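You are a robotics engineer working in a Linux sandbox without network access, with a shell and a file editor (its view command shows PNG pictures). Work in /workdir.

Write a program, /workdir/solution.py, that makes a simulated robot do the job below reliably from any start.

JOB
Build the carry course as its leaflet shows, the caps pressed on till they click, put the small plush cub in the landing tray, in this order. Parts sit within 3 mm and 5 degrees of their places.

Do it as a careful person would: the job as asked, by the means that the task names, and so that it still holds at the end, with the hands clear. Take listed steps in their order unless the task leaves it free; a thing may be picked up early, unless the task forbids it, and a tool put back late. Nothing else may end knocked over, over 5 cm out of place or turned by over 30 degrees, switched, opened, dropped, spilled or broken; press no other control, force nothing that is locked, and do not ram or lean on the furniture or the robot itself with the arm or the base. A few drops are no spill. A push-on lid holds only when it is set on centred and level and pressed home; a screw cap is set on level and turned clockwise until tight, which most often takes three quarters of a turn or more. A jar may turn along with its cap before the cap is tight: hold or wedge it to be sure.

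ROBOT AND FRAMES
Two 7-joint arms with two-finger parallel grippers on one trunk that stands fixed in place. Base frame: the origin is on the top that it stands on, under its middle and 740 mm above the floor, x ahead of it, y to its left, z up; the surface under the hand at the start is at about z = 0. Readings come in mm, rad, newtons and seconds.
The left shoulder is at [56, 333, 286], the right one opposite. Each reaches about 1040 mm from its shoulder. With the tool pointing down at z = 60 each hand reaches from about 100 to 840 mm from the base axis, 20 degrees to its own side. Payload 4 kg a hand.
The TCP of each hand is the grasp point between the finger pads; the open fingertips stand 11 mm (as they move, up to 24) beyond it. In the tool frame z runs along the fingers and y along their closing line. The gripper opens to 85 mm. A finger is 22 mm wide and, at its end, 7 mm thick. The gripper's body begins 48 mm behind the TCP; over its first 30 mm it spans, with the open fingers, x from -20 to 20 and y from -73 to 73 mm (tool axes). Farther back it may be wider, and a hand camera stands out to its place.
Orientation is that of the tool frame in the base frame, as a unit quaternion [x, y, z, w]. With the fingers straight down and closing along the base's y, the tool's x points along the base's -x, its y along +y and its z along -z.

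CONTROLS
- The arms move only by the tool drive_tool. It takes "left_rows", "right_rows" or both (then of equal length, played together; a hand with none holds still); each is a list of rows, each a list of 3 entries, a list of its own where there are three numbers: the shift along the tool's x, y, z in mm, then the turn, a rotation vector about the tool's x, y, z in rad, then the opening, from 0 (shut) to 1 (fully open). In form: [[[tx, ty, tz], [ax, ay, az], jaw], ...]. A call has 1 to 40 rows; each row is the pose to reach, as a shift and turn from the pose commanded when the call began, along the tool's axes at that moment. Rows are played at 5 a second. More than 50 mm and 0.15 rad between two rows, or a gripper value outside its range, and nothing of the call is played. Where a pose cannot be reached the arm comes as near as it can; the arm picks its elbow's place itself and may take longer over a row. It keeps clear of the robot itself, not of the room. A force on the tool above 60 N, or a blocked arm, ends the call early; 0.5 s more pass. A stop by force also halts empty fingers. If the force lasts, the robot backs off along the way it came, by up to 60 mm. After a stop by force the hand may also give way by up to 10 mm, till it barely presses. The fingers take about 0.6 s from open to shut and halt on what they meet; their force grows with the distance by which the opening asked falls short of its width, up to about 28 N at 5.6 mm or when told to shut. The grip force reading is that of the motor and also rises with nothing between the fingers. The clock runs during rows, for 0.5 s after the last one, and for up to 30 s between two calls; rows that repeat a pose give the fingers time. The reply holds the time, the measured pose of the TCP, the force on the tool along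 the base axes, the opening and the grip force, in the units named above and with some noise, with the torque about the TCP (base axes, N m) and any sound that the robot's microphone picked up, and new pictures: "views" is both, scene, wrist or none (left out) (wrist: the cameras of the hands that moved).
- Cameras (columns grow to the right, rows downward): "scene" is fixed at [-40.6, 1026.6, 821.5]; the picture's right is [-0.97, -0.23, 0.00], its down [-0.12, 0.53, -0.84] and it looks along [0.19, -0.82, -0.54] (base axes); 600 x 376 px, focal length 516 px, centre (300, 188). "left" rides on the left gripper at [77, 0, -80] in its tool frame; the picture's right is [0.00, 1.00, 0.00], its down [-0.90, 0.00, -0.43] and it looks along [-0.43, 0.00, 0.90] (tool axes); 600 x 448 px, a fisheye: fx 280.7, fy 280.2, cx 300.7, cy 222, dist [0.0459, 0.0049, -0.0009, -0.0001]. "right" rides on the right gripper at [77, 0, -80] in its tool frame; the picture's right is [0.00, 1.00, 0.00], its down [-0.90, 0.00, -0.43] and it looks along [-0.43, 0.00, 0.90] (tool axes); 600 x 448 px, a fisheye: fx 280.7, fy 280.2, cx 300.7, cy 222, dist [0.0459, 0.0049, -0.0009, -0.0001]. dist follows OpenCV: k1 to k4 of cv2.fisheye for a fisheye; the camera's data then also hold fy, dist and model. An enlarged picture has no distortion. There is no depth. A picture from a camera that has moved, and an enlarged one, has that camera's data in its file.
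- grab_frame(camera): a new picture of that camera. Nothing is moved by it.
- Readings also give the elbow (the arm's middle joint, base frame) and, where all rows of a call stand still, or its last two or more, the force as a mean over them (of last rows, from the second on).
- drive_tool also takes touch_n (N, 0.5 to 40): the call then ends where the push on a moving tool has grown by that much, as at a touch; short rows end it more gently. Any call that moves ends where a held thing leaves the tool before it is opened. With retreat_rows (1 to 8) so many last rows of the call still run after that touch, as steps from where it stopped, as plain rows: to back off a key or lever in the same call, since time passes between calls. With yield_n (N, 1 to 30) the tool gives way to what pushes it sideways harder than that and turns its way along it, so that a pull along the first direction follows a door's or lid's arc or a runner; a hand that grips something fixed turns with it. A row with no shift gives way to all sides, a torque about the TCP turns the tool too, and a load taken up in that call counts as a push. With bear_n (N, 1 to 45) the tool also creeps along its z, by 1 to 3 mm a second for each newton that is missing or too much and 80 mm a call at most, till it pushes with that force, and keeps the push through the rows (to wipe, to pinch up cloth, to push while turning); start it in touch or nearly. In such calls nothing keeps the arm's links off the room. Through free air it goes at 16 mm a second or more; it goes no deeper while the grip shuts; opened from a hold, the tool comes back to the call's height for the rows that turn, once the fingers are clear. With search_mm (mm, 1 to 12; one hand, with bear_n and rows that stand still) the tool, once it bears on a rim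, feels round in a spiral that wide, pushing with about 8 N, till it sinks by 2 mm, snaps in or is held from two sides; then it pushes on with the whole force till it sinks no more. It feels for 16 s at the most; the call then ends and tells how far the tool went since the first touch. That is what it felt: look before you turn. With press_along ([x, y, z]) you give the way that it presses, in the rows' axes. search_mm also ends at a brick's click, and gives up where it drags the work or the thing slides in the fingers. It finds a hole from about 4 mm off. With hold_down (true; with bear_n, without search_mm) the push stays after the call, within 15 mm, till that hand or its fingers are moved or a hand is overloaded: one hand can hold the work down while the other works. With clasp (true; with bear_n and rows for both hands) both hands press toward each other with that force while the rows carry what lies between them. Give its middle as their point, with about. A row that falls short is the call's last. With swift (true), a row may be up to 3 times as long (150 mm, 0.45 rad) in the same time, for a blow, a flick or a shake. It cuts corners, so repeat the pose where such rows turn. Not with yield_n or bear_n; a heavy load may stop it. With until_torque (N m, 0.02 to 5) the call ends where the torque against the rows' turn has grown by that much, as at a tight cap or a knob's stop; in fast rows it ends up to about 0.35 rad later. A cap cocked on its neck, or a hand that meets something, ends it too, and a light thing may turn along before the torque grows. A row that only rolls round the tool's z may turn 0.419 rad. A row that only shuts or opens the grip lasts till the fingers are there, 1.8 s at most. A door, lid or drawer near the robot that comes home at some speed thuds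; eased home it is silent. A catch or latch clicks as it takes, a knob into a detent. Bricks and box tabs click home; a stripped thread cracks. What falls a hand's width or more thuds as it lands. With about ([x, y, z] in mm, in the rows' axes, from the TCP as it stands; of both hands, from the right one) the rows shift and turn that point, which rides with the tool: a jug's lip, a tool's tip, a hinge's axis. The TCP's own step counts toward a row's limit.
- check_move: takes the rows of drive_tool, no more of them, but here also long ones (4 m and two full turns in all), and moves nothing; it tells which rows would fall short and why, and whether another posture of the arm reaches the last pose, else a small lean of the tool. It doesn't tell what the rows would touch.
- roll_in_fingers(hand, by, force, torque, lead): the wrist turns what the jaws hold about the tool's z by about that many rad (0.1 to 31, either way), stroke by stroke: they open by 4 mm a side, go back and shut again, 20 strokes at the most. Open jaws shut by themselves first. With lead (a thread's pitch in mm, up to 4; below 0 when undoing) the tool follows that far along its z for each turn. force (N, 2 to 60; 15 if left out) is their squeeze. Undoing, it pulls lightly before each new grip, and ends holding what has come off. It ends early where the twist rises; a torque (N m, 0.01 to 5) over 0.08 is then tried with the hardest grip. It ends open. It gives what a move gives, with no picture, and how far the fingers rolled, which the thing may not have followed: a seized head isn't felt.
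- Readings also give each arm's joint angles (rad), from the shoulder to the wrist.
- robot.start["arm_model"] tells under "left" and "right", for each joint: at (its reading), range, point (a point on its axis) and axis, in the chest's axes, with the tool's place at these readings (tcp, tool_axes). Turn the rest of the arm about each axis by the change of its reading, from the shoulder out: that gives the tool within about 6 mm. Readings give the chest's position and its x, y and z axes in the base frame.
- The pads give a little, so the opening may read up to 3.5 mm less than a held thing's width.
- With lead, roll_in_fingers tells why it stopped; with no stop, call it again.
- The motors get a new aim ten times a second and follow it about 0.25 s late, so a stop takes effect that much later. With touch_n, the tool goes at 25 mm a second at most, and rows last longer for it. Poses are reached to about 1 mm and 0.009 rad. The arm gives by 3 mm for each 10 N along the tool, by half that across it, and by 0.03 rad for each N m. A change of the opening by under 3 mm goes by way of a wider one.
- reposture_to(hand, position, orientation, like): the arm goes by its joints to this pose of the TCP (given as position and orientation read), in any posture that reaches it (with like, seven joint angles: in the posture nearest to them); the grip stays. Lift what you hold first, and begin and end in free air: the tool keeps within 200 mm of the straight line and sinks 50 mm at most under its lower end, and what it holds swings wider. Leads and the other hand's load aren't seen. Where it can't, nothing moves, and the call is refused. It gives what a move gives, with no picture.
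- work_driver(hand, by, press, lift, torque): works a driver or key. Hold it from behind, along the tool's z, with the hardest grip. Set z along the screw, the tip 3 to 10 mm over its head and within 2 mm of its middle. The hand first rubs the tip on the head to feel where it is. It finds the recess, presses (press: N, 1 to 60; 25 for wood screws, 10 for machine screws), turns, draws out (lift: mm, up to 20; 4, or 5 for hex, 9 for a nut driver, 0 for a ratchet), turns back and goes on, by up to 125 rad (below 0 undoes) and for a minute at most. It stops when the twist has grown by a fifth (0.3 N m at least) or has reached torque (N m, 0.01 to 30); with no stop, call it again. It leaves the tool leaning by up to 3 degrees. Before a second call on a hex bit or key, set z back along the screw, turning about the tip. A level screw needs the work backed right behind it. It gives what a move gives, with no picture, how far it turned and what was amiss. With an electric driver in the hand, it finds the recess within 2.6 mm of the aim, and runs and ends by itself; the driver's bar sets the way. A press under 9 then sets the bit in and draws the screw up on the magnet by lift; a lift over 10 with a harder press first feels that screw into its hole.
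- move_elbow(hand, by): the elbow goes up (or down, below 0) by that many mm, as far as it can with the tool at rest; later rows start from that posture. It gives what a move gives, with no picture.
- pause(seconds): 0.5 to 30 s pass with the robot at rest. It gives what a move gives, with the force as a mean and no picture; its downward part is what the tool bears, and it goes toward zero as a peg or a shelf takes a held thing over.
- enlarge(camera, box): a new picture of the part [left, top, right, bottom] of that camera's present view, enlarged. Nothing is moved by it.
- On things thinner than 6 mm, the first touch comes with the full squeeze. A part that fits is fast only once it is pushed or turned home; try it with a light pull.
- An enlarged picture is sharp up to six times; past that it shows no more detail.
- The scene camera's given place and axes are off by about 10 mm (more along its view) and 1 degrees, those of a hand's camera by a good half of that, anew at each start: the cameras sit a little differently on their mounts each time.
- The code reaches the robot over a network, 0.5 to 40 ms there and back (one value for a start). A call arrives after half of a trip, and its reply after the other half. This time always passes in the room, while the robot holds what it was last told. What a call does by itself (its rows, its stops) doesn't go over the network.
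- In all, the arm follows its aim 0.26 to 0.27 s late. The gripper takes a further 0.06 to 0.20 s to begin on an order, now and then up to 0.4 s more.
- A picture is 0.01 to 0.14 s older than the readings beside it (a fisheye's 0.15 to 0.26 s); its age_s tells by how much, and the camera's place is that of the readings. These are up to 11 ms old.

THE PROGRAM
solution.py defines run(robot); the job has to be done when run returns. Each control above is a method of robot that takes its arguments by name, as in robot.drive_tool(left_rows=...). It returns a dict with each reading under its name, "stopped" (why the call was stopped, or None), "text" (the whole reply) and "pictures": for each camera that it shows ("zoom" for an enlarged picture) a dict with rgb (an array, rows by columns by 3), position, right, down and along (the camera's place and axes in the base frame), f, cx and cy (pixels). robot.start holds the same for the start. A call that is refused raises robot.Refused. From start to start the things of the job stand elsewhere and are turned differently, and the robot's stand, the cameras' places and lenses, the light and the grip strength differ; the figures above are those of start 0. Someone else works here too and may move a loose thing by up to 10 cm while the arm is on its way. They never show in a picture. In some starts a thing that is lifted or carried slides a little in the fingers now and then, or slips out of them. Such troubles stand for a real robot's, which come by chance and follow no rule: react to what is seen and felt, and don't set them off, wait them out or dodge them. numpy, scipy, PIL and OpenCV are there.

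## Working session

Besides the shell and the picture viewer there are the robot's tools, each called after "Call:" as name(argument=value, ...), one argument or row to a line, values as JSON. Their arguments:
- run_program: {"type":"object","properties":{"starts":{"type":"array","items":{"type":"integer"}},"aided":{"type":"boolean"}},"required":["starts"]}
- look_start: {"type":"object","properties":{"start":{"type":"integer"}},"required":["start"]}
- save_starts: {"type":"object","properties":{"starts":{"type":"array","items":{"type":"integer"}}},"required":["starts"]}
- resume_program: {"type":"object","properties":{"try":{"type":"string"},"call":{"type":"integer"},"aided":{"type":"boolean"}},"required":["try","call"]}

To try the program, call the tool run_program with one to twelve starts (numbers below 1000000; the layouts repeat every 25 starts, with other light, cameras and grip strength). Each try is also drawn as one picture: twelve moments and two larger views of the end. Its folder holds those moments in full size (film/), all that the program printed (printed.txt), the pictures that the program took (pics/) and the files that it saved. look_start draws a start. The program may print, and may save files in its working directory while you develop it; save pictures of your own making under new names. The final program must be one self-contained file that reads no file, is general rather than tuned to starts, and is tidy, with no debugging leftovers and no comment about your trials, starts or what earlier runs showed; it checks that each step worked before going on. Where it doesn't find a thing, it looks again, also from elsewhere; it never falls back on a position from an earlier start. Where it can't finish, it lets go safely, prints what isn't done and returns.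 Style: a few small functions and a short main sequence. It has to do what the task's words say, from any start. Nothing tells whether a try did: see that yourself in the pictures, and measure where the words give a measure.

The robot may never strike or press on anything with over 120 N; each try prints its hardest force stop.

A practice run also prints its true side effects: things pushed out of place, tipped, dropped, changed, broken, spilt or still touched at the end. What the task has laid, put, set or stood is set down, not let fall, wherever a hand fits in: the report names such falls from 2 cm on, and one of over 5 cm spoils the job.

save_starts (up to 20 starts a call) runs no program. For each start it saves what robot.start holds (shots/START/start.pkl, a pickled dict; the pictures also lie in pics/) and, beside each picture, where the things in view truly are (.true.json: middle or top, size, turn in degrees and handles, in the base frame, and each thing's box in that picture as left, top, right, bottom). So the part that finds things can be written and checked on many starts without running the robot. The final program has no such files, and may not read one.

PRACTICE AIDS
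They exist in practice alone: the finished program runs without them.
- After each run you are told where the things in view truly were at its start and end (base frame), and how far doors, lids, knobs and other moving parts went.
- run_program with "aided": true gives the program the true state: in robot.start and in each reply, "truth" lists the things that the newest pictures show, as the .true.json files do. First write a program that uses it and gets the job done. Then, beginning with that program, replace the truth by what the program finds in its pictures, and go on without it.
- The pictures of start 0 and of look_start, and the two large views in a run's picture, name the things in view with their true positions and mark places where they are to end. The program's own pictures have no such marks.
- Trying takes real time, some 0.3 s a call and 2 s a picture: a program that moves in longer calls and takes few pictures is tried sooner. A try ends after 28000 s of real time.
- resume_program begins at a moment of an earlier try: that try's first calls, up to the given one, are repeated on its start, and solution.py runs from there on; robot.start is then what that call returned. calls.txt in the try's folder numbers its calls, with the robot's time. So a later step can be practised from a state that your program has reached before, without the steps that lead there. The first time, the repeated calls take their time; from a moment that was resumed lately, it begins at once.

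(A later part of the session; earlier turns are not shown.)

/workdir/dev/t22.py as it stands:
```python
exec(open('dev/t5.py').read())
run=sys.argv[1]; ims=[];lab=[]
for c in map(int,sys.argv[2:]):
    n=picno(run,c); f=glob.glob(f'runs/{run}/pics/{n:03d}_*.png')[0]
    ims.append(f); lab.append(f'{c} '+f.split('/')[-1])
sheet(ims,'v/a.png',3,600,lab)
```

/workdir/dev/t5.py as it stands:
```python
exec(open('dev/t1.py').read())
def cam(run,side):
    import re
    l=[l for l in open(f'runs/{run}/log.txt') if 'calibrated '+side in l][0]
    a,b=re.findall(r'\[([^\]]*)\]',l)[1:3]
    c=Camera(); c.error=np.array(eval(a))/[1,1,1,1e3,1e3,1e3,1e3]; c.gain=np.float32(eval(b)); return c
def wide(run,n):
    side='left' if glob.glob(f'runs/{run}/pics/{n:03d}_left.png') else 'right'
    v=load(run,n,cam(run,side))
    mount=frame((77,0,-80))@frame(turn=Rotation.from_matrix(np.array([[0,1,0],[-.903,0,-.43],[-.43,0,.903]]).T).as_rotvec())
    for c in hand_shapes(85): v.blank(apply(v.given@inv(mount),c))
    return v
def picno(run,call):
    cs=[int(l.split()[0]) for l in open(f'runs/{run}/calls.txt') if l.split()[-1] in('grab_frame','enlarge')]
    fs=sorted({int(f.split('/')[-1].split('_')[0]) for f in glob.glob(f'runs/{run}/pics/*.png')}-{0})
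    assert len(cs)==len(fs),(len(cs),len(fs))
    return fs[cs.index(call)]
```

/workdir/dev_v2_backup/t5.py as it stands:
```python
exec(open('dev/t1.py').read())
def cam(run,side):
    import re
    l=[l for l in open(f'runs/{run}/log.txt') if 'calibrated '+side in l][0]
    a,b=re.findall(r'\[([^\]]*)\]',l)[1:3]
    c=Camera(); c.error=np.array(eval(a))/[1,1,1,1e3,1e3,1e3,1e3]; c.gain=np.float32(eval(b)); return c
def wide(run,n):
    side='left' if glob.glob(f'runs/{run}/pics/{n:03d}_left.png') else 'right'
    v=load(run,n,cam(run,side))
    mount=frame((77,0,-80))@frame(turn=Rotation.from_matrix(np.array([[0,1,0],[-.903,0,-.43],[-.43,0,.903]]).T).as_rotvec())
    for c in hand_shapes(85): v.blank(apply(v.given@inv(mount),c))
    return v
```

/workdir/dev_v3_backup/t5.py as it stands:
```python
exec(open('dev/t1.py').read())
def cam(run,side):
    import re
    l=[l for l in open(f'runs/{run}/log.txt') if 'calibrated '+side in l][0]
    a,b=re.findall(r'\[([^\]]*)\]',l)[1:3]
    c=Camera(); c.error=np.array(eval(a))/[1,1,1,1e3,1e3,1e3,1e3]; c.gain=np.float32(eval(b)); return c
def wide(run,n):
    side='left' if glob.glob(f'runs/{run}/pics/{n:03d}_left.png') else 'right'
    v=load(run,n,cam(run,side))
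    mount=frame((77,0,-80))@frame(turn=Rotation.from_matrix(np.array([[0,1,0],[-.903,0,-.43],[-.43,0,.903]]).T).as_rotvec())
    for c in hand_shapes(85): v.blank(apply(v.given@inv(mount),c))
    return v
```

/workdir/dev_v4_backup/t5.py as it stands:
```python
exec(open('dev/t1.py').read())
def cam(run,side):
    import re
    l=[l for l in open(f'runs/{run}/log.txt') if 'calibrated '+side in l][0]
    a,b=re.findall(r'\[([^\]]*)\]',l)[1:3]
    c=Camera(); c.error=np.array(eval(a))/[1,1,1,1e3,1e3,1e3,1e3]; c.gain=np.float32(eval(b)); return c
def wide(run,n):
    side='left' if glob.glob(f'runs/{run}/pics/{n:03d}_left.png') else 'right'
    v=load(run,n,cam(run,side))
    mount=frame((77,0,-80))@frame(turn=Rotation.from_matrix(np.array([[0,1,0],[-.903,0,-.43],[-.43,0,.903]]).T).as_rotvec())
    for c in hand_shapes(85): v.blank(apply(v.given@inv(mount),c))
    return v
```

```bash
cd /workdir; cs=$(awk '$1>473 && /grab_frame/ {print $1}' runs/029_start65/calls.txt | head -3); python3 dev/t22.py 029_start65 $cs; cp v/a.png v/b.png; cs=$(awk '$1>311 && /grab_frame/ {print $1}' runs/029_start67/calls.txt | head -3); python3 dev/t22.py 029_start67 $cs; python3 - <<'E'
from PIL import Image
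a=Image.open('/workdir/v/a.png'); b=Image.open('/workdir/v/b.png')
S=Image.new('RGB',(max(a.width,b.width),a.height+b.height)); S.paste(b,(0,0)); S.paste(a,(0,a.height)); S.save('/workdir/v/a.png')
E
sed -n '/^\[247 /,/^\[281 /p' runs/029_start65/log.txt | cut -c1-170
```

```text
[247 359s] located crossbar (312.1,-120.7,26.1 y38.0 t89.4) 0.66 (311.9,-120.6,27.0 y-101.0 t90.0) 0.57
[247 359s] offers [('right', 24, 13.5), ('left', 32, 12.6)]
[250 366s] chosen right 13.47 (306.0,-119.5,56.0 y-101.0 t0.0) (362.5,-311.9,36.2 y-179.7 t35.0) 27
[254 371s]    drive right {'touch_n': 8} [305.8, -118.4, 115.7] F [-0.4, -0.3, -0.5] gap 26.9  
[256 372s] measure crossbar (311.9,-120.6,27.0 y-101.0 t90.0) -> (310.4,-120.4,27.0 y-101.0 t90.0) 0.68
[257 373s]    drive right {'touch_n': 6} [303.4, -118.2, 100.8] F [-0.2, 0.0, 0.2] gap 26.9  
[259 377s]    drive right {'touch_n': 4} [304.8, -119.9, 55.6] F [0.1, -0.1, -0.6] gap 26.9  
[261 378s] measure crossbar (310.4,-120.4,27.0 y-101.0 t90.0) -> (310.1,-120.7,27.0 y-101.0 t90.0) 0.62
[262 379s] gripped (304.9,-120.0,55.8 y-101.0 t0.0) 11.9 34.5 0.75
[264 384s]    drive right {} [304.6, -119.0, 145.9] F [0.0, -0.6, -0.5] gap 0.0 row 7 (right hand): the held thing left the tool; the commanded pose  
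[266 387s]    drive right {'touch_n': 15} [303.7, -118.5, 195.7] F [0.8, -0.1, -0.5] gap 14.0  
[274 399s] sight book (633.0,339.0,0.0 y3.0 t0.0)
[274 399s] sight cap (173.7,161.1,0.0 y-0.0 t0.0)
[274 399s] sight cap (196.2,58.7,0.0 y-0.0 t0.0)
[274 399s] sight cub (324.0,129.0,16.0 y96.0 t0.0)
[276 405s]   first crossbar (300.0,-126.0,16.0 y80.0 t0.0) (296.3,-138.9,5.2 y-96.9 t72.4) 0.68
[280 410s] located crossbar (308.8,-121.5,25.8 y-99.5 t84.7) 0.48 (298.2,-118.1,27.0 y78.7 t90.0) 0.47
[280 410s] offers [('right', 24, 13.6), ('left', 32, 12.9)]
[281 410s] chosen left 12.9 (311.9,-80.1,56.0 y78.7 t0.0) (368.7,-319.1,36.2 y59.7 t35.0) 38
```

View /workdir/v/a.png

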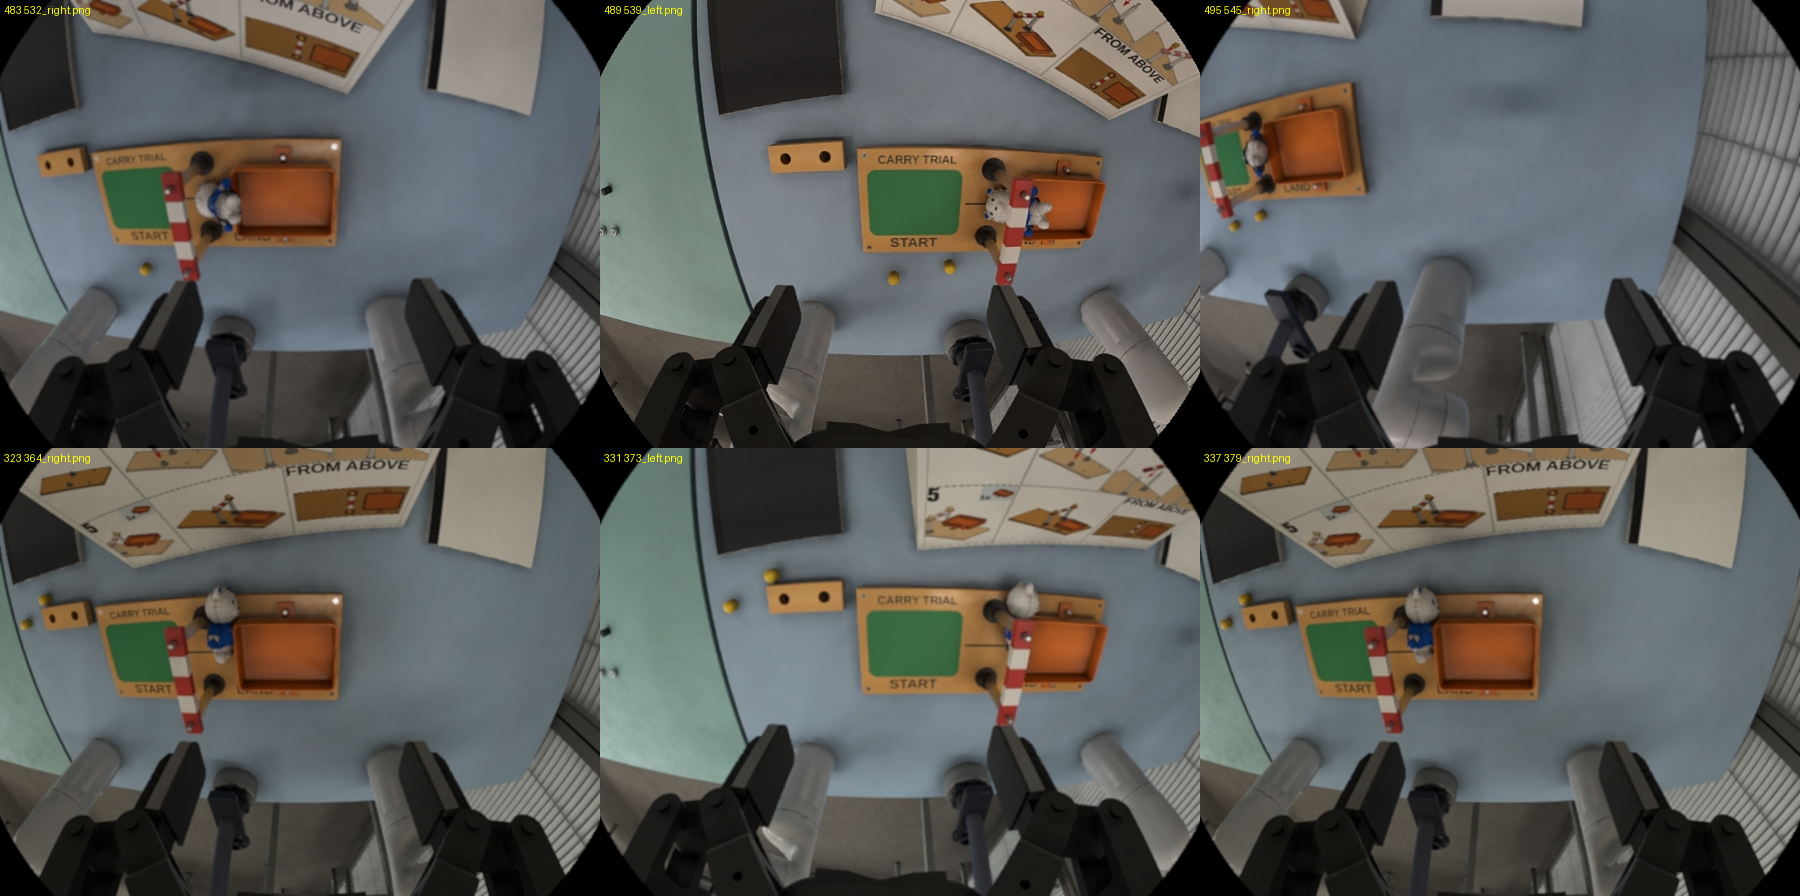

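```bash
cd /workdir; ls; ls dev; cat dev/build.sh; wc -l dev/p*.py; cat dev/p1_geometry.py dev/p2_things.py
```

```text
dev
dev_v2_backup
dev_v3_backup
dev_v4_backup
pics
runs
shots
solution.py
start0
v
ba.py
build.sh
cal0.pkl
cal1.pkl
col.py
core.py
dbg.py
ed.py
fk.py
lg.sh
m1.py
m2.py
m3.py
m4.py
p1_geometry.py
p2_things.py
p3_vision.py
p4_arm.py
p5_scene.py
p6_job.py
sheet.py
slips.py
t1.py
t11.py
t12.py
t13.py
t14.py
t15.py
t16.py
t17.py
t18.py
t19.py
t2.py
t20.py
t21.py
t22.py
t23.py
t24.py
t3.py
t4.py
t5.py
t6.py
t7.py
t8.py
t9.py
x0.py
x1.py
x10.py
x11.py
x12.py
x13.py
x2.py
x3.py
x4.py
x5.py
x6.py
x7.py
x8.py
#!/bin/bash
# usage: build.sh [final]
cd /workdir
if [ "$1" = final ]; then cat dev/p[1-9]_*.py | grep -v '#D$' > solution.py
else (cat dev/p[1-9]_*.py; echo; cat dev/dbg.py $1) > solution.py; fi
python3 -c "import solution" && wc -l solution.py
  108 dev/p1_geometry.py
  239 dev/p2_things.py
  225 dev/p3_vision.py
  181 dev/p4_arm.py
  273 dev/p5_scene.py
  263 dev/p6_job.py
 1289 total
"""Build the carry course (posts, crossbar, caps, tray) and put the plush cub in the tray.

Both hand cameras are first calibrated on the board. Each part is then found in a picture,
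gripped where the hand has most room, measured again in the fingers, lowered by touch and
checked in its seat. Lengths are in mm and angles in rad. Poses are 4 x 4 matrices; a part's
own frame lies in the middle of its underside, z up, x along its length.
"""
from contextlib import suppress
from dataclasses import dataclass
from functools import cache
from itertools import chain, islice, product

import cv2
import numpy as np
from numpy.linalg import inv, norm
from scipy.spatial.transform import Rotation


class Trouble(Exception):
    """A step did not work out."""


class Cramped(Trouble):
    """The fingers found no room beside a thing."""


# ---------------------------------------------------------------------------- geometry

def frame(place=(0, 0, 0), turn=(0, 0, 0)):
    pose = np.eye(4)
    pose[:3, :3] = cv2.Rodrigues(np.array(turn, float))[0]
    pose[:3, 3] = place
    return pose


def level(x=0, y=0, z=0, yaw=0):
    return frame((x, y, z), (0, 0, yaw))


def downward(x, y, z, yaw, tilt=0):
    """A tool pose with the fingers down, tilted about their closing line."""
    return level(x, y, z, yaw) @ frame(turn=(0, np.pi - tilt, 0))


def raised(pose, height):
    return level(z=height) @ pose


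def backed(pose, distance):
    return pose @ level(z=-distance)


def apply(pose, points):
    return np.asarray(points, float) @ pose[:3, :3].T + pose[:3, 3]


def offset(start, end):
    """The shift and the turn from one pose to another, in the first one's axes."""
    step = inv(start) @ end
    return step[:3, 3], Rotation.from_matrix(step[:3, :3]).as_rotvec()


def apart(one, other):
    return norm(one[:3, 3] - other[:3, 3])


def heading(pose):
    return np.arctan2(-pose[0, 1], pose[1, 1])


def wrapped(angle):
    return (angle + np.pi) % (2 * np.pi) - np.pi


def between(start, end, shift=40, turn=0.12):
    """Poses on the straight way to end, at most that far from each other."""
    way, swing = offset(start, end)
    count = int(max(norm(way) / shift, norm(swing) / turn)) + 1
    return [start @ frame(way * i / count, swing * i / count) for i in range(1, count + 1)]


def rings(profile, x=0, y=0):
    """Points on a turned body, given as (radius, height) pairs."""
    around = np.linspace(0, 2 * np.pi, 48, endpoint=False)
    return np.array([(x + r * np.cos(a), y + r * np.sin(a), z) for r, z in profile for a in around])


def block(xs, ys, zs, rounding=0):
    """Points on a block; its upright edges may be rounded off by that much more."""
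    if not rounding:
        return np.array(list(product(xs, ys, zs)), float)
    return np.vstack([rings([(rounding, z) for z in zs], x, y) for x, y in product(xs, ys)])


def solid(centre, half, radius=0, turn=(0, 0, 0)):
    """Something to keep clear of: a box that is swollen by radius."""
    return frame(centre, turn), np.array(half, float), radius


def room(poses, balls, solids):
    """How far a body of balls (x, y, z, radius) stays from the solids: a row for each of its poses."""
    places, halves, radii = (np.array(column) for column in zip(*solids))
    inward = (inv(places) @ np.array(poses)[:, None])[..., :3, :]
    beyond = abs(inward[..., :3] @ balls[:, :3].T + inward[..., 3:]) - halves[..., None]
    distance = np.sqrt((np.maximum(beyond, 0) ** 2).sum(2)) + np.minimum(beyond.max(2), 0)
    return (distance - balls[:, 3]).min(2) - radii


# ---------------------------------------------------------------------------- the things

LIKELY, FAIRLY_SURE = 0.3, 0.45     # shares of a thing's outline that are found in a picture


@dataclass(eq=False)
class Kind:
    """What is known of one kind of thing."""
    name: str
    solids: list            # its bulk
    shapes: list = ()       # convex point clouds with their colours, for fitting its edges
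    shows: float = 1        # the share of these edges that it does not hide itself
    sure: float = FAIRLY_SURE   # the share of them that has to be found
    reach: float = 8        # how far from a guess they are looked for
    mixups: list = ()       # how a fit of it may be off
    patches: list = ()      # (colour, x, y, half length, half width, weight), seen from above
    patch_height: float = 0
    score: float = 0.5      # how well the patches have to match
    sight: float = 750      # from how far away it is looked for
    yaws: tuple = (0,)      # the turns in which the patches are tried
    rests: tuple = (level(),)   # how it may lie where the patches show
    holds: list = ()        # (x, y, yaw) of the fingers on it
    tip_heights: tuple = ()
    openings: tuple = ()
    slants: list = ()       # tool poses on it for turning it over
    righted: tuple = ()     # how it is then set down: if it lay on its side, and if upside down
    shut: float = 0         # the opening that is asked for to hold it
    width: float = 0        # between the fingers that hold it
    release: float = 0      # the opening that lets it go in its seat
    depth: float = 0        # how far it slides into its seat
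    sag: float = 0          # extra room under it, in case it slides down in the fingers
    alike: tuple = (0, np.pi)   # turns that leave it looking the same
    count: int = 1

    def points(self, pose):
        return apply(pose, np.vstack([cloud for cloud, _ in self.shapes]))

    def balls(self, pose):
        """Its bulk as balls (x, y, z, radius)."""
        balls = []
        for place, half, radius in self.solids:
            spread = [np.linspace(-h, h, int(h / 8) + 1 + (h > 0)) for h in half]
            balls += [(*point, radius) for point in apply(pose @ place, block(*spread))]
        return np.array(balls)


@dataclass(eq=False)
class Thing:
    kind: Kind
    pose: np.ndarray
    seated: bool = False

    def solids(self):
        return [(self.pose @ pose, half, radius) for pose, half, radius in self.kind.solids]


def turns(step, start=0, end=360):
    return tuple(np.radians(np.arange(start, end, step)))


def tipped(back, height, degrees=90, yaw=0):
    """A turned part that is tipped over, its own x pointing down."""
    return level(yaw=yaw) @ frame((-back, 0, height), (0, np.radians(degrees), 0))


def slanted(x, z, degrees):
    """The two tool poses that put the fingertips there in a part's frame, at that angle to its axis."""
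    return [backed(downward(x, 0, z, 0, np.radians(degrees)), 24) @ level(yaw=yaw) for yaw in (0, np.pi)]


ROUND = turns(30)
ON_EDGE = frame((0, 6, 11), (np.pi / 2, 0, 0))      # the crossbar on its narrow side


BOARD = Kind(
    "board",
    solids=[solid((0, 0, 8), (90, 210, 8))]
    + [solid((x, 0, 14), (0, 0, 14), 14) for x in (-58, 58)]
    + [solid((x, -125, 16), (0, 0, 15), 4) for x in (-66, 66)],
    shapes=[(block((-90, 90), (-210, 210), (16,)), None),
            (block((-42.2, 42.2), (63.2, 183), (16,), 14), "green"),
            (np.array([(-10.2, -28.5, 16), (10.2, -28.5, 16), (0, -45, 16)]), "dark")]
    + [(rings([(19.1, 16), (19.1, 17), (12.5, 40)], x), "dark") for x in (-58, 58)],
    patches=[("green", 0, 123, 54, 72, 0.6), ("wood", 0, -85, 88, 123, 0.6),
             ("wood", -73, 123, 15, 85, 0.1), ("wood", 73, 123, 15, 85, 0.1),
             ("wood", -100, 0, 8, 210, -0.2), ("wood", 100, 0, 8, 210, -0.2)],
    patch_height=16, yaws=turns(5))

HOLDER = Kind(
    "post holder",
    solids=[solid((0, 0, 11), (60, 22, 11))],
    shapes=[(block((-60, 60), (-22, 22), heights), None) for heights in ((22,), (0, 22))],
    patches=[("wood", 0, 0, 58, 19, 1), ("wood", 0, -33, 58, 7, -0.5), ("wood", 0, 33, 58, 7, -0.5),
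             ("wood", -70, 0, 6, 19, -0.2), ("wood", 70, 0, 6, 19, -0.2)],
    patch_height=19, yaws=turns(6, 0, 180))

LEAFLET = Kind(
    "leaflet",
    solids=[solid((48, 0, 133), (0, 225, 141), 5, (0, 0.35, 0)),
            solid((145, 0, 133), (0, 225, 141), 5, (0, -0.35, 0))],
    patches=[("white", 9, 0, 8, 205, 1), ("table", -12, 0, 9, 205, 0.3), ("white", -12, 0, 9, 205, -1),
             ("white", 9, -228, 8, 12, -0.2), ("white", 9, 228, 8, 12, -0.2)],
    yaws=turns(2, -44, 46))

BOOKS = [Kind(
    "book",
    solids=[solid((0, 0, 7), (146, 106, 7), 1)],
    patches=[(colour, -95, 0, 50, 90, 0.5), ("table", -95, 0, 50, 105, -0.5),
             ("table", -155, 0, 10, 105, 0.3), (colour, -155, 0, 10, 105, -0.3),
             ("table", -95, -115, 50, 10, 0.15), ("table", -95, 115, 50, 10, 0.15)],
    patch_height=14, score=0.78, sight=600, yaws=turns(3, -21, 22)) for colour in ("dark", "white")]

POST = Kind(
    "post",
    solids=[solid((0, 0, 65), (0, 0, 58), 8)],
    shapes=[(rings([(7.2, 0), (8, 0.8), (8, 105.2)]), None), (rings([(7.9, 105.4)]), None),
            (rings([(3.95, 106), (3.95, 129), (3, 130)]), None)],
    sure=0.6,
    mixups=[level(0, y, 53 + z) @ frame((x, 0, 0), (0, pitch, 0)) @ frame(turn=(flip, 0, 0)) @ level(z=-53)
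            for flip, y, z, (x, pitch) in product((0, np.pi), (0, -5, 5), (0, -8, 8, -16, 16),
                                                  ((0, 0), *product((-8, 8), (-0.15, 0.15))))],
    patches=[("steel", 0, 0, 54, 6, 1.3), ("steel", 0, -17, 50, 5, -0.6), ("steel", 0, 17, 50, 5, -0.6),
             ("steel", -85, 0, 12, 6, -0.3), ("steel", 85, 0, 12, 6, -0.3)],
    patch_height=10, sight=540, yaws=turns(4, 0, 180),
    rests=[tipped(middle, 8, yaw=yaw) for middle in (48, 60) for yaw in (0, np.pi)]
    + [level(x) for x in (-54, -42, -30, 30, 42, 54)],
    holds=[(0, 0, yaw) for yaw in ROUND]
    + [(x, x * roll, roll + yaw) for x, roll in ((-8.5, 0), (-4.5, 0), (-7, -0.2), (-7, 0.2)) for yaw in (0, np.pi)],
    tip_heights=(72, 52, 32, 84, 8), openings=(38, 24), width=16, release=36, depth=24, sag=40, alike=ROUND, count=2)

BAR = Kind(
    "crossbar",
    solids=[solid((0, 0, 6), (75, 11, 6))],
    shapes=[(block((-75, 75), (-11, 11), (0, 12)), "striped")]
    + [(block((14 * s, 40 * s), (-11, 11), (12,)), "white") for s in (-1, 1)]
    + [(rings([(4.5, 12)], x), None) for x in (-58, 58)],
    patches=[("red", x, 0, 13, 9, 0.25) for x in (-57, 0, 57)]
    + [("white", x, 0, 11, 9, 0.2) for x in (-27, 27)]
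    + [("red", x, 0, 9, 9, -0.3) for x in (-27, 27)],
    patch_height=10, yaws=turns(5, 0, 180), rests=[level(), ON_EDGE, level(yaw=np.pi) @ ON_EDGE],
    holds=[(x, 0, yaw) for x in range(-45, 46, 15) for yaw in (0, np.pi)], tip_heights=(2, 5), openings=(38, 27),
    slants=[inv(ON_EDGE) @ backed(downward(x, 0, 16 + 8 * abs(tilt), yaw, tilt), 24)
            for x, yaw, tilt in product((0, -40, 40), (0, np.pi), (0, -0.4, 0.4))],
    righted=(frame((0, 0, 9), (0.96, 0, 0)),),
    width=22, release=34, depth=25)

CAP = Kind(
    "cap",
    solids=[solid((0, 0, 11), (0, 0, 3), 11)],
    shapes=[(rings([(10.5, 0)] + [(4 + 6.5 * np.cos(a), 14.5 + 7.5 * np.sin(a)) for a in turns(15, 0, 91)]),
             "yellow")],
    mixups=[level(z=11, yaw=yaw) @ frame(turn=(0.4, 0, 0)) @ level(z=-11, yaw=-yaw) for yaw in turns(60)],
    patches=[("yellow", 0, 0, 8, 8, 1.2), ("yellow", 0, 0, 24, 24, -1)], patch_height=13,
    rests=[level(), tipped(0, 22, 180)]
    + [tipped(11, height, degrees, yaw) for height, degrees in ((10.5, 90), (13, 102)) for yaw in turns(45)],
    holds=[(0, 0, yaw) for yaw in turns(15)], tip_heights=(4, 8), openings=(37, 27),
    slants=slanted(2, 7.5, 53) + slanted(2, 7.5, 67) + slanted(6, 10, 90)
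    + [level(yaw=yaw) @ grip for yaw in ROUND for grip in slanted(1, 13, 145) + slanted(0, 16, 180)[:1]],
    righted=(tipped(0, 3.3, 18), tipped(11, 15.3, 110)),
    width=21, release=37, depth=13, alike=ROUND, count=2)

TRAY = Kind(
    "tray",
    solids=[solid((0, 0, 2), (75, 54, 2)), solid((0, 0, 2), (13, 79, 2))]
    + [solid((x, 0, 17), (1.5, 54, 17)) for x in (-73.5, 73.5)]
    + [solid((0, y, 17), (75, 1.5, 17)) for y in (-52.5, 52.5)],
    shapes=[(np.vstack([block((-65.3, 65.3), (-43.6, 43.6), heights, rounding)
                        for heights, rounding in (((0,), 6), ((4, 33.8), 10))]), "orange")]
    + [(block((-13, 13), (54 * s, 78.5 * s), (4,)), "orange") for s in (-1, 1)]
    + [(rings([(4.6, 4)], 0, y), None) for y in (-66, 66)],
    shows=0.65, reach=24,
    patches=[("orange", 0, 0, 72, 51, 1.6), ("orange", 0, 0, 92, 70, -1)],
    patch_height=22, sight=540, yaws=turns(5, 0, 180),
    holds=[(x, y, yaw) for x in (-73.5, 73.5) for y in (0, -20, 20) for yaw in (-np.pi / 2, np.pi / 2)],
    tip_heights=(9,), openings=(26,), width=3, release=24, depth=18, sag=15)

CUB = Kind(
    "cub",
    solids=[solid((-5, 0, 22), (25, 5, 0), 27), solid((17, 0, 15), (5, 30, 0), 14)],
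    patches=[("white", -27, 0, 18, 18, 0.5), ("blue", 15, 0, 11, 30, 0.7), ("white", 42, 0, 8, 17, 0.2),
             ("blue", -25, 0, 18, 30, -0.3), ("white", 15, 0, 11, 30, -0.5)],
    patch_height=28, score=0.8, sight=540, yaws=turns(6),
    holds=[(-12, 0, yaw) for yaw in (0, np.pi)], tip_heights=(16, 8, 26), openings=(85, 68, 56),
    shut=10, width=12, release=64, depth=30)

# Places in the board's frame and in the holder's.
POST_SEATS = [level(x, 0, 16) for x in (58, -58)]
BAR_SEAT = level(0, 0, 121)
CAP_SEATS = [level(x, 0, 133) for x in (58, -58)]
TRAY_SEAT = level(0, -125, 16, np.pi / 2)
CUB_SEAT = raised(TRAY_SEAT, 4)
HOLDER_HOLES = [level(x, 0, 4) for x in (32, -32)]

# The robot's own columns, and its camera mast with foot and bracket.
ROBOT_SOLIDS = [solid((60, y, z), (0, 0, half), radius) for y in (-330, 330)
                for z, half, radius in ((80, 120, 48), (270, 20, 68))] + [
    solid((0, 0, 20), (0, 0, 20), 52), solid((-5, 0, 95), (78, 26, 16)),
    solid((-75, 0, 500), (0, 0, 420), 25, (0, -0.2, 0))]
TABLE = solid((0, 0, -50), (2000, 2000, 50))
CLUTTER = solid((0, 0, -36), (2000, 2000, 50))        # the height of what else may lie on it


WIDE_OPEN = 85
PALM = solid((0, 0, -98), (20, 73, 50))


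@cache
def hand_balls(opening, shut=WIDE_OPEN):
    """The hand, the wrist and the fingertips' way to shut, as balls in the tool frame."""
    balls = [(0, 0, -95, 46), (0, 0, -130, 50), (0, 0, -170, 55), (0, 0, -215, 55), (0, 0, -260, 55),
             (0, 0, -310, 68), (85, 0, -93, 32), (55, 0, -105, 24), (-45, 0, -110, 36),
             (60, -25, -160, 34), (60, 25, -160, 34)]
    for side in (-1, 1):
        pad = side * opening / 2
        for x, (z, thick) in product((-11, 0, 11), ((24, 7), (18, 12), (11, 13), (3, 15), (-5, 18), (-14, 22))):
            balls += [(x, pad, z, 0), (x, pad + side * thick, z, 0)]
        balls += [(0, side * y, 23, 1) for y in np.arange(shut / 2 + 1, opening / 2, 3)]
        balls += [(0, pad + side * 14, -30, 20), (0, side * (40 + 0.15 * opening), -60, 25)]
    return np.array(balls, float)


def hand_shapes(gap):
    """The parts of the hand that its camera sees, as convex clouds in the tool frame."""
    tip = 23 - 12 * (gap / WIDE_OPEN) ** 3
    shapes = [block((-20, 20), (-45, 45), (-56, -78))]
    for side in (-1, 1):
        pad = side * (gap / 2 - 0.4)
        shapes += [block((-11, 11), (pad, pad + 8 * side), (tip, tip - 38)),
                   np.vstack([block((-11, 11), (pad + 2 * side, pad + 18 * side), (tip - 24, tip - 38)),
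                              block((-18, 18), (12 * side, (45 + gap / 5) * side), (-56,))])]
    return shapes


def loaded_balls(kind, grip):
    """The same for a hand that holds a part."""
    return np.vstack([hand_balls(kind.width)] + [kind.balls(inv(grip) @ level(z=-z)) for z in {0, kind.sag}])
```

```bash
cd /workdir; cat dev/p3_vision.py dev/p4_arm.py
```

```text
# ---------------------------------------------------------------------------- seeing

CELL = 3
PLAN = np.dstack(np.meshgrid(np.arange(-201, 700, CELL), np.arange(-651, 652, CELL), indexing="ij"))
TABLE_COLOUR = np.array([135, 150, 160], np.float32)
HUES = {    # middle and half range of the hue in degrees, least and most saturation
    "red": (2, 12, 0.35, 2), "orange": (22, 6.5, 0.45, 2), "wood": (34, 5.5, 0.35, 2),
    "yellow": (51, 11, 0.28, 2), "green": (125, 30, 0.3, 2), "blue": (217, 15, 0.55, 2),
    "table": (205, 35, 0.07, 0.35)}
GREYS = {"white": (-0.04, 110), "steel": (-0.11, 60)}      # least warmth and least brightness
# How far a guess may be off, along and about three axes.
FLAT = (30, 30, 0, 0, 0, 0.3)
LOOSE = (30, 30, 10, 0.2, 0.2, 0.3)
LENS = (6, 6, 6, 0.012, 0.012, 0.012, 0.003)


def likeness(rgb, colour):
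    """How much each colour looks like the named one, from 0 to 1."""
    def above(value, limit, soft):
        return np.clip(0.5 + (value - limit) / soft, 0, 1)

    if colour == "striped":
        return np.maximum(likeness(rgb, "red"), likeness(rgb, "white"))
    hue, saturation, value = cv2.split(cv2.cvtColor(np.nan_to_num(rgb), cv2.COLOR_RGB2HSV))
    if colour == "dark":
        return above(95, value, 40) * above(0.5, saturation, 0.2) * np.isfinite(rgb[..., 0])
    if colour in GREYS:
        warmth = np.nan_to_num(rgb[..., 0] - rgb[..., 2]) / (value + 1)
        return (above(0.28, saturation, 0.1) * above(warmth, GREYS[colour][0], 0.06)
                * above(value, GREYS[colour][1], 30))
    middle, spread, least, most = HUES[colour]
    return (above(spread, abs((hue - middle + 180) % 360 - 180), 4) * above(value, 35, 20)
            * above(saturation, least, least / 2) * above(most, saturation, 0.1))


class Camera:
    """What is learnt of a hand camera: its colour cast, and how it truly sits and magnifies."""

    def __init__(self):
        self.gain = np.ones(3, np.float32)
        self.error = np.zeros(7)


class View:
    """One picture of a hand camera."""

    def __init__(self, picture, camera, given=None):
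        self.data, self.camera, self.given = picture, camera, given
        if given is None:
            axes = np.array([picture[axis] for axis in ("right", "down", "along")]).T
            self.given = frame(picture["position"], Rotation.from_matrix(axes).as_rotvec())
        self.rgb = cv2.GaussianBlur(picture["rgb"].astype(np.float32), (0, 0), 0.8)

    def eye(self):
        return self.given @ frame(self.camera.error[:3], self.camera.error[3:6])

    def project(self, points):
        data, seen = self.data, apply(inv(self.eye()), points)
        if "dist" in data:
            aside = np.hypot(seen[..., 0], seen[..., 1]) + 1e-9
            angle = np.arctan2(aside, seen[..., 2])
            scale = angle * np.polyval([*data["dist"][::-1], 1], np.minimum(angle, 1.3) ** 2) / aside
        else:
            scale = 1 / np.maximum(seen[..., 2], 1e-3)
        focal = np.array([data["f"], data.get("fy", data["f"])]) * (1 + self.camera.error[6])
        return seen[..., :2] * scale[..., None] * focal + (data["cx"], data["cy"])

    def colours(self, pixels):
        """The colours at a table of pixel places; nan outside the picture."""
        found = cv2.remap(self.rgb, pixels.astype(np.float32), None, cv2.INTER_LINEAR,
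                          borderValue=(np.nan,) * 3)
        if "dist" in self.data:
            found[norm(pixels - (self.data["cx"], self.data["cy"]), axis=-1) > 310] = np.nan
        return found * self.camera.gain

    def in_sight(self, points):
        """The share of the points that lie in the picture and are not hidden by the hand."""
        return np.isfinite(self.colours(self.project(points)[None])).mean()

    def blank(self, cloud):
        """Leave out what a convex thing covers."""
        cv2.fillConvexPoly(self.rgb, cv2.convexHull(self.project(cloud).astype(np.int32)), (np.nan,) * 3)

    def plan(self, height, screens=()):
        """The picture as a map of the level plane at that height, without what the screens hide."""
        plan = self.colours(self.project(np.dstack([PLAN, np.full(PLAN.shape[:2], height)])))
        eye = self.eye()[:3, 3]
        for pose, half, radius in screens:
            rays = apply(pose, block(*np.outer(half + radius, (-1, 1)))) - eye
            shade = eye[:2] + rays[:, :2] * (eye[2] - height) / np.maximum(-rays[:, 2:], 30)
            cells = (shade - PLAN[0, 0])[:, ::-1] / CELL
            cv2.fillConvexPoly(plan, cv2.convexHull(cells.astype(np.int32)), (np.nan,) * 3)
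        return plan

    def balance(self):
        """Take the camera's colour cast from the table top."""
        rgb = self.plan(0)[(abs(PLAN - (250, 0)) < (200, 430)).all(-1)]
        grey = rgb[(rgb.max(1) > 50) & (rgb.min(1) > 0.6 * rgb.max(1))]
        self.camera.gain = self.camera.gain * TABLE_COLOUR / np.median(grey, axis=0)


def stencil(patches, yaw):
    """Weights that add up a turned pattern of patches, one table for each colour."""
    size = int(max(np.hypot(abs(x) + a, abs(y) + b) for _, x, y, a, b, _ in patches) / CELL) + 1
    cells = np.dstack(np.mgrid[-size:size + 1, -size:size + 1]) * CELL @ level(yaw=yaw)[:2, :2]
    tables = {}
    for colour, x, y, length, width, weight in patches:
        cover = np.clip(((length, width) - abs(cells - (x, y))) / CELL + 0.5, 0, 1).prod(-1)
        tables[colour] = tables.get(colour, 0) + weight * cover / cover.sum()
    return tables


def matches(view, kind, floor=0, screens=(), near=None):
    """Level poses at which the kind's pattern shows in the view, the best first."""
    plan = view.plan(floor + kind.patch_height, screens)
    maps = {colour: likeness(plan, colour) for colour in {patch[0] for patch in kind.patches}}
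    scores = np.array([sum(cv2.filter2D(maps[colour], -1, table, borderType=cv2.BORDER_CONSTANT)
                           for colour, table in stencil(kind.patches, yaw).items()) for yaw in kind.yaws])
    best = scores.max(0)
    if near is not None:
        best[norm(PLAN - near[:2, 3], axis=-1) > 30] = 0
    for _ in range(6):
        cell = np.unravel_index(best.argmax(), best.shape)
        if best[cell] < (kind.score if near is None else 0.5):
            return
        yield level(*PLAN[cell], floor, kind.yaws[scores[:, cell[0], cell[1]].argmax()])
        best[norm(PLAN - PLAN[cell], axis=-1) < (20 if kind is CAP else 45)] = 0


def outline(cloud, eye):
    """Points on a convex cloud's outline as seen from eye, and the outline's direction at each."""
    towards = Rotation.align_vectors([(0, 0, 1)], [cloud.mean(0) - eye])[0]
    rays = towards.apply(cloud - eye)
    flat = 1000 * rays[:, :2] / np.maximum(rays[:, 2:], 1)
    corners = cloud[cv2.convexHull(flat.astype(np.float32), returnPoints=False).ravel()]
    sides = np.roll(corners, -1, axis=0) - corners
    lengths = norm(sides, axis=1)
    ends = np.cumsum(lengths)
    along = np.linspace(0, ends[-1], int(np.clip(ends[-1] / 1.5, 24, 160)) + 2)[1:-1]
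    side = np.searchsorted(ends, along)
    ways = sides[side] / lengths[side, None]
    return corners[side] + ways * (along - ends[side] + lengths[side])[:, None], ways


def edges(view, cloud, colour, pose, reach):
    """Look up to reach mm across a shape's outline for its edge.

    Gives rows of: the point on the shape (3), the edge's pixel (2), the outward direction (2)
    and whether an edge was found. Points outside the picture are left out.
    """
    eye = apply(inv(pose), view.eye()[:3, 3])
    points, ways = outline(cloud, eye)
    pixels = view.project(apply(pose, points))
    along = view.project(apply(pose, points + 0.1 * ways)) - pixels
    outward = along[:, ::-1] * (1, -1) / (norm(along, axis=1, keepdims=True) + 1e-9)
    span = int(np.clip(reach * view.data["f"] / norm(cloud.mean(0) - eye), 2, 60))
    steps = np.arange(-span - 3, span + 4)
    rgb = view.colours(pixels[:, None] + steps[:, None] * outward[:, None])
    change = np.nan_to_num(norm(rgb[:, 2:] - rgb[:, :-2], axis=2))
    before, middle, after = change[:, 1:-3], change[:, 2:-2], change[:, 3:-1]
    strength = middle * (middle >= before) * (middle >= after)
    if colour:
        inside = likeness(rgb, colour)
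        strength *= inside[:, :-6] - inside[:, 6:] > 0.4
    rows = np.arange(len(points))
    best = (np.sqrt(strength) / (1 + (steps[3:-3] / span) ** 2)).argmax(1)
    a, b, c = before[rows, best], middle[rows, best], after[rows, best]
    across = best - span + np.clip((c - a) / (2 * (2 * b - a - c) + 1e-6), -0.5, 0.5)
    found = np.c_[points, pixels + across[:, None] * outward, outward, strength[rows, best] > 5]
    return found[np.isfinite(rgb[:, span + 3, 0])]


def wrong_way_up(view, pose):
    """Whether the view belies the pose of a standing cap: its dark bore shows just when it is upside down."""
    circles = apply(pose, rings([(radius, 22 * (pose[2, 2] > 0)) for radius in (1.5, 7)])).reshape(2, -1, 3)
    middle, rim = np.median(view.colours(view.project(circles))[..., 0], axis=1)
    return abs(pose[2, 2]) > 0.7 and (0.6 * rim - middle) * pose[2, 2] > 0


def fit(views, kind, guess, slack, pivot, reach):
    """Move a guessed pose till the kind's shapes lie on the edges in the views.

    slack tells how far the guess may be off along and about the pivot's axes; seven more values
    let the camera's error be learnt too. Gives the pose, the share of the outline in sight that
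    was found, and the number of points in sight.
    """
    camera, pivot = views[0].camera, level(*kind.points(guess).mean(0)) if pivot is None else pivot
    scales, first_error = np.r_[slack, np.zeros(13 - len(slack))], camera.error
    basis = np.diag(scales)[scales > 0]

    def state(x):
        change = x @ basis
        camera.error = first_error + change[6:]
        return pivot @ frame(change[:3], change[3:6]) @ inv(pivot) @ guess

    def misfit(x):
        pose = state(x)
        return np.concatenate([((view.project(apply(pose, e[:, :3])) - e[:, 3:5]) * e[:, 5:7]).sum(1)
                               for view, e in zip(views, seen)])

    x = np.zeros(len(basis))
    for reach in np.geomspace(reach, 0.8, 5):
        seen = [np.vstack([edges(view, *shape, state(x), reach) for shape in kind.shapes]) for view in views]
        found = np.concatenate([e[:, 7] for e in seen])
        zoom = np.concatenate([np.full(len(e), view.data["f"] / apart(view.eye(), guess))
                               for view, e in zip(views, seen)])
        spread = np.maximum(0.35 * reach * zoom, 0.6)
        for _ in range(3):
            miss = misfit(x)
            slopes = np.array([misfit(x + 1e-3 * unit) - miss for unit in np.eye(len(x))]) / 1e-3
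            weights = found / (spread ** 2 + miss ** 2) / 4
            x -= np.linalg.solve(slopes * weights @ slopes.T + np.eye(len(x)), slopes * weights @ miss + x)
    share = (found * (abs(misfit(x)) < np.maximum(0.5 * zoom, 1))).sum() / max(len(found), 30) / kind.shows
    pose = state(x)
    if kind.alike is ROUND:     # its turn about its own axis does not show
        pose[:3, :3] = Rotation.align_vectors([pose[:3, 2]], [guess[:3, 2]])[0].as_matrix() @ guess[:3, :3]
    return pose, share / 2 if kind is CAP and wrong_way_up(views[0], pose) else share, len(found)


def best_fit(views, kind, guesses, slack, pivot=None, reach=None):
    """The pose and the share of the best borne out of several fits. The first guess is favoured."""
    fits = [fit(views, kind, guess, slack, pivot, reach or kind.reach) for guess in guesses]
    return max(fits, key=lambda found: (found[1] + 0.04 * (found is fits[0])) * np.sqrt(found[2]))[:2]


# ---------------------------------------------------------------------------- moving

MARGIN = 22         # room that the hand keeps on its way


class Arm:
    """One arm with its hand, its camera and what it holds."""

    def __init__(self, robot, side):
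        self.robot, self.side, self.camera = robot, side, Camera()
        self.sign = 1 if side == "left" else -1
        self.shoulder = np.array([60, 330 * self.sign, 286])
        self.opening, self.board = WIDE_OPEN, None
        self.held = self.grip = None        # the kind of thing in the hand, and the tool's pose on it
        self.heard = ""                     # since the fingers last moved
        self.tried = []                     # the poses in which it went to grip something
        self.read(robot.start)
        self.aim = self.pose
        self.sample = robot.start["pictures"][side]
        self.mount = inv(self.pose) @ View(self.sample, self.camera).given

    def read(self, reply):
        turn = Rotation.from_quat(reply[f"{self.side}_orientation"]).as_rotvec()
        self.pose = frame(reply[f"{self.side}_position"], turn)
        self.gap, self.squeeze = reply[f"{self.side}_finger_gap"], reply[f"{self.side}_grasp_force"]
        self.heard += str(reply.get("heard", ""))
        self.roll = self.sign * reply[f"{self.side}_joint angles"][6]

    def rows(self, poses):
        rows, last = [], np.zeros(3)
        for pose in poses:
            shift, turn = offset(self.aim, pose)
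            if norm(turn - last) > np.pi:
                turn *= 1 - 2 * np.pi / norm(turn)
            rows.append([shift.tolist(), turn.tolist(), self.opening / WIDE_OPEN])
            last = turn
        return {f"{self.side}_rows": rows}

    def can_follow(self, poses):
        picked = np.unique(np.linspace(0, len(poses) - 1, 40).round().astype(int))
        try:
            text = self.robot.check_move(**self.rows([poses[i] for i in picked]))["text"]
        except self.robot.Refused as refusal:
            note("check refused", refusal)  #D
            return False
        if "fall short" in text: note("check", text)  #D
        return "fall short" not in text

    def drive(self, poses, **touch):
        """Go through the poses. With touch_n a touch may end the move; tells whether one did."""
        for first in range(0, len(poses), 18):
            some = poses[first:first + 18]
            reply = self.robot.drive_tool(**self.rows(some), **touch)
            self.read(reply)
            short = reply["stopped"] or apart(self.pose, some[-1]) > 12
            self.aim = self.pose if short else some[-1]
            if self.held and (self.gap < 1.2 or self.squeeze < 1):
                name, self.held = self.held.name, None
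                raise Trouble(f"the {name} is not in the fingers")
            if short and touch:
                return True
            if short:
                raise Trouble(f"the {self.side} arm did not get through")
        return False

    def move(self, pose, step=20, **touch):
        return self.drive(between(self.aim, pose, step), **touch)

    def settle(self, pose):
        """Move to a pose, and make up for what the arm falls short by."""
        if self.move(pose, 5, touch_n=6):
            return
        for _ in range(3):
            miss = pose[:2, 3] - self.pose[:2, 3]
            if norm(miss) < 0.8:
                break
            self.drive([level(*0.6 * miss) @ self.aim] * 2)

    def set_opening(self, opening):
        self.held, self.heard, self.opening = None, "", min(opening, WIDE_OPEN)
        try:
            self.drive([self.aim])
        except Trouble:     # a slip may be reported a call late
            self.drive([self.aim])

    def look(self, points=None):
        """A picture taken at rest: the whole view, or enlarged round the points."""
        self.drive([self.aim] * 3)
        if points is None:
            picture = self.robot.grab_frame(camera=self.side)["pictures"][self.side]
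        else:
            pixels = View(self.sample, self.camera, self.pose @ self.mount).project(points)
            low, high = pixels.min(0), pixels.max(0)
            half = np.clip((high - low).max() / 2 + 20, 55, 200)
            middle = np.clip((low + high) / 2, half, np.array(self.sample["rgb"].shape[1::-1]) - half)
            box = [int(value) for value in (*(middle - half), *(middle + half))]
            picture = self.robot.enlarge(camera=self.side, box=box)["pictures"]["zoom"]
        view = View(picture, self.camera)
        for cloud in hand_shapes(self.gap):
            view.blank(apply(self.pose, cloud))
        return view

    def balls(self):
        """The hand and its load as balls in the tool frame."""
        return loaded_balls(self.held, self.grip) if self.held else hand_balls(self.opening)

    def tries_at(self, pose):
        """How often the fingers have already been sent to about that place."""
        return sum(apart(pose, old) < 12 and abs(pose[:3, 1] @ old[:3, 1]) > 0.9 for old in self.tried)

    def azimuth(self, pose):
        """The direction from the shoulder; behind the column it is counted round the outer side."""
        x, y, _ = pose[:3, 3] - self.shoulder
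        return wrapped(np.arctan2(y, x) - self.sign * 0.8) + self.sign * 0.8

    def roll_at(self, pose):
        """The last joint's angle at that pose with the elbow up, mirrored for the right arm."""
        return wrapped(np.pi + self.azimuth(backed(pose, 310)) - heading(pose))

    def slack(self, poses):
        """How far the poses keep from the near and the far end of the arm's reach."""
        stretch = norm(np.array(poses)[:, :3] @ (0, 0, -310, 1) - self.shoulder, axis=1)
        return min(stretch.min() - 250, 722 - stretch.max())

    def swing(self, start, end, roll):
        """Poses round the arm's column from start to end, turning the way that the wrist can."""
        ends = np.array([(norm(pose[:2, 3] - self.shoulder[:2]), self.azimuth(pose), pose[2, 3])
                         for pose in (start, end)])
        change = ends[1] - ends[0]
        yaw = roll + change[1] - wrapped(roll + change[1] - heading(end) + heading(start))
        rest = offset(start, level(yaw=-yaw) @ end)[1]
        count = int(max(norm(change * (1, ends[:, 0].max(), 1)) / 40, (abs(yaw) + norm(rest)) / 0.13)) + 1
        poses = []
        for share in np.arange(1, count + 1) / count:
            radius, azimuth, height = ends[0] + share * change
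            poses.append(level(yaw=share * yaw) @ start @ frame(turn=share * rest))
            poses[-1][:3, 3] = (self.shoulder[0] + radius * np.cos(azimuth),
                                self.shoulder[1] + radius * np.sin(azimuth), height)
        return poses

    def routes(self, start, end, roll, balls, solids):
        """Clear ways up from start, round the column and down to end; the lowest first."""
        solids = solids + [CLUTTER]
        ends = room([start, end], balls, solids).min(1)
        for height in (0, *range(int(min(start[2, 3], end[2, 3])) + 35, 420, 35)):
            first, last = (raised(pose, max(0, height - pose[2, 3])) for pose in (start, end))
            route = between(start, first) + self.swing(first, last, roll) + between(last, end)
            away = norm(np.array(route)[:, None, :2, 3] - (start[:2, 3], end[:2, 3]), axis=2)
            needed = np.minimum((ends + 0.25 * away).min(1) - 3, MARGIN)
            if self.slack(route) > 0 and (room(route, balls, solids).min(1) > needed).all():
                yield route

    def travel(self, end, solids):
        """Go to a pose by a clear way; the last stretch is felt for."""
        for route in islice(self.routes(self.aim, end, self.roll, self.balls(), solids), 4):
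            if self.can_follow(route):
                self.drive(route[:-1])
                if self.drive(route[-1:], touch_n=8):
                    raise Trouble(f"the {self.side} hand met something on its way")
                return
        raise Trouble(f"the {self.side} arm finds no clear way")

    def go_high(self, pose, solids):
        """Rise above everything and go to a high pose, with the elbow up."""
        if apart(self.pose, pose) < 5:
            return
        self.aim = self.pose
        if self.aim[2, 3] < pose[2, 3] - 15:
            rise = between(self.aim, raised(self.aim, pose[2, 3] - self.aim[2, 3]))
            if not self.can_follow(rise):
                with suppress(Trouble):
                    self.travel(pose, solids)
            with suppress(Trouble):
                self.move(raised(self.aim, pose[2, 3] - self.aim[2, 3]), 40)
        self.set_opening(WIDE_OPEN)
        like = [-self.sign * self.azimuth(pose), 0.2, 0, 1.6, 0, 1.3, self.sign * self.roll_at(pose)]
        self.read(self.robot.reposture_to(hand=self.side, position=pose[:3, 3].tolist(), like=like,
                                          orientation=Rotation.from_matrix(pose[:3, :3]).as_quat().tolist()))
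        self.aim = pose
```

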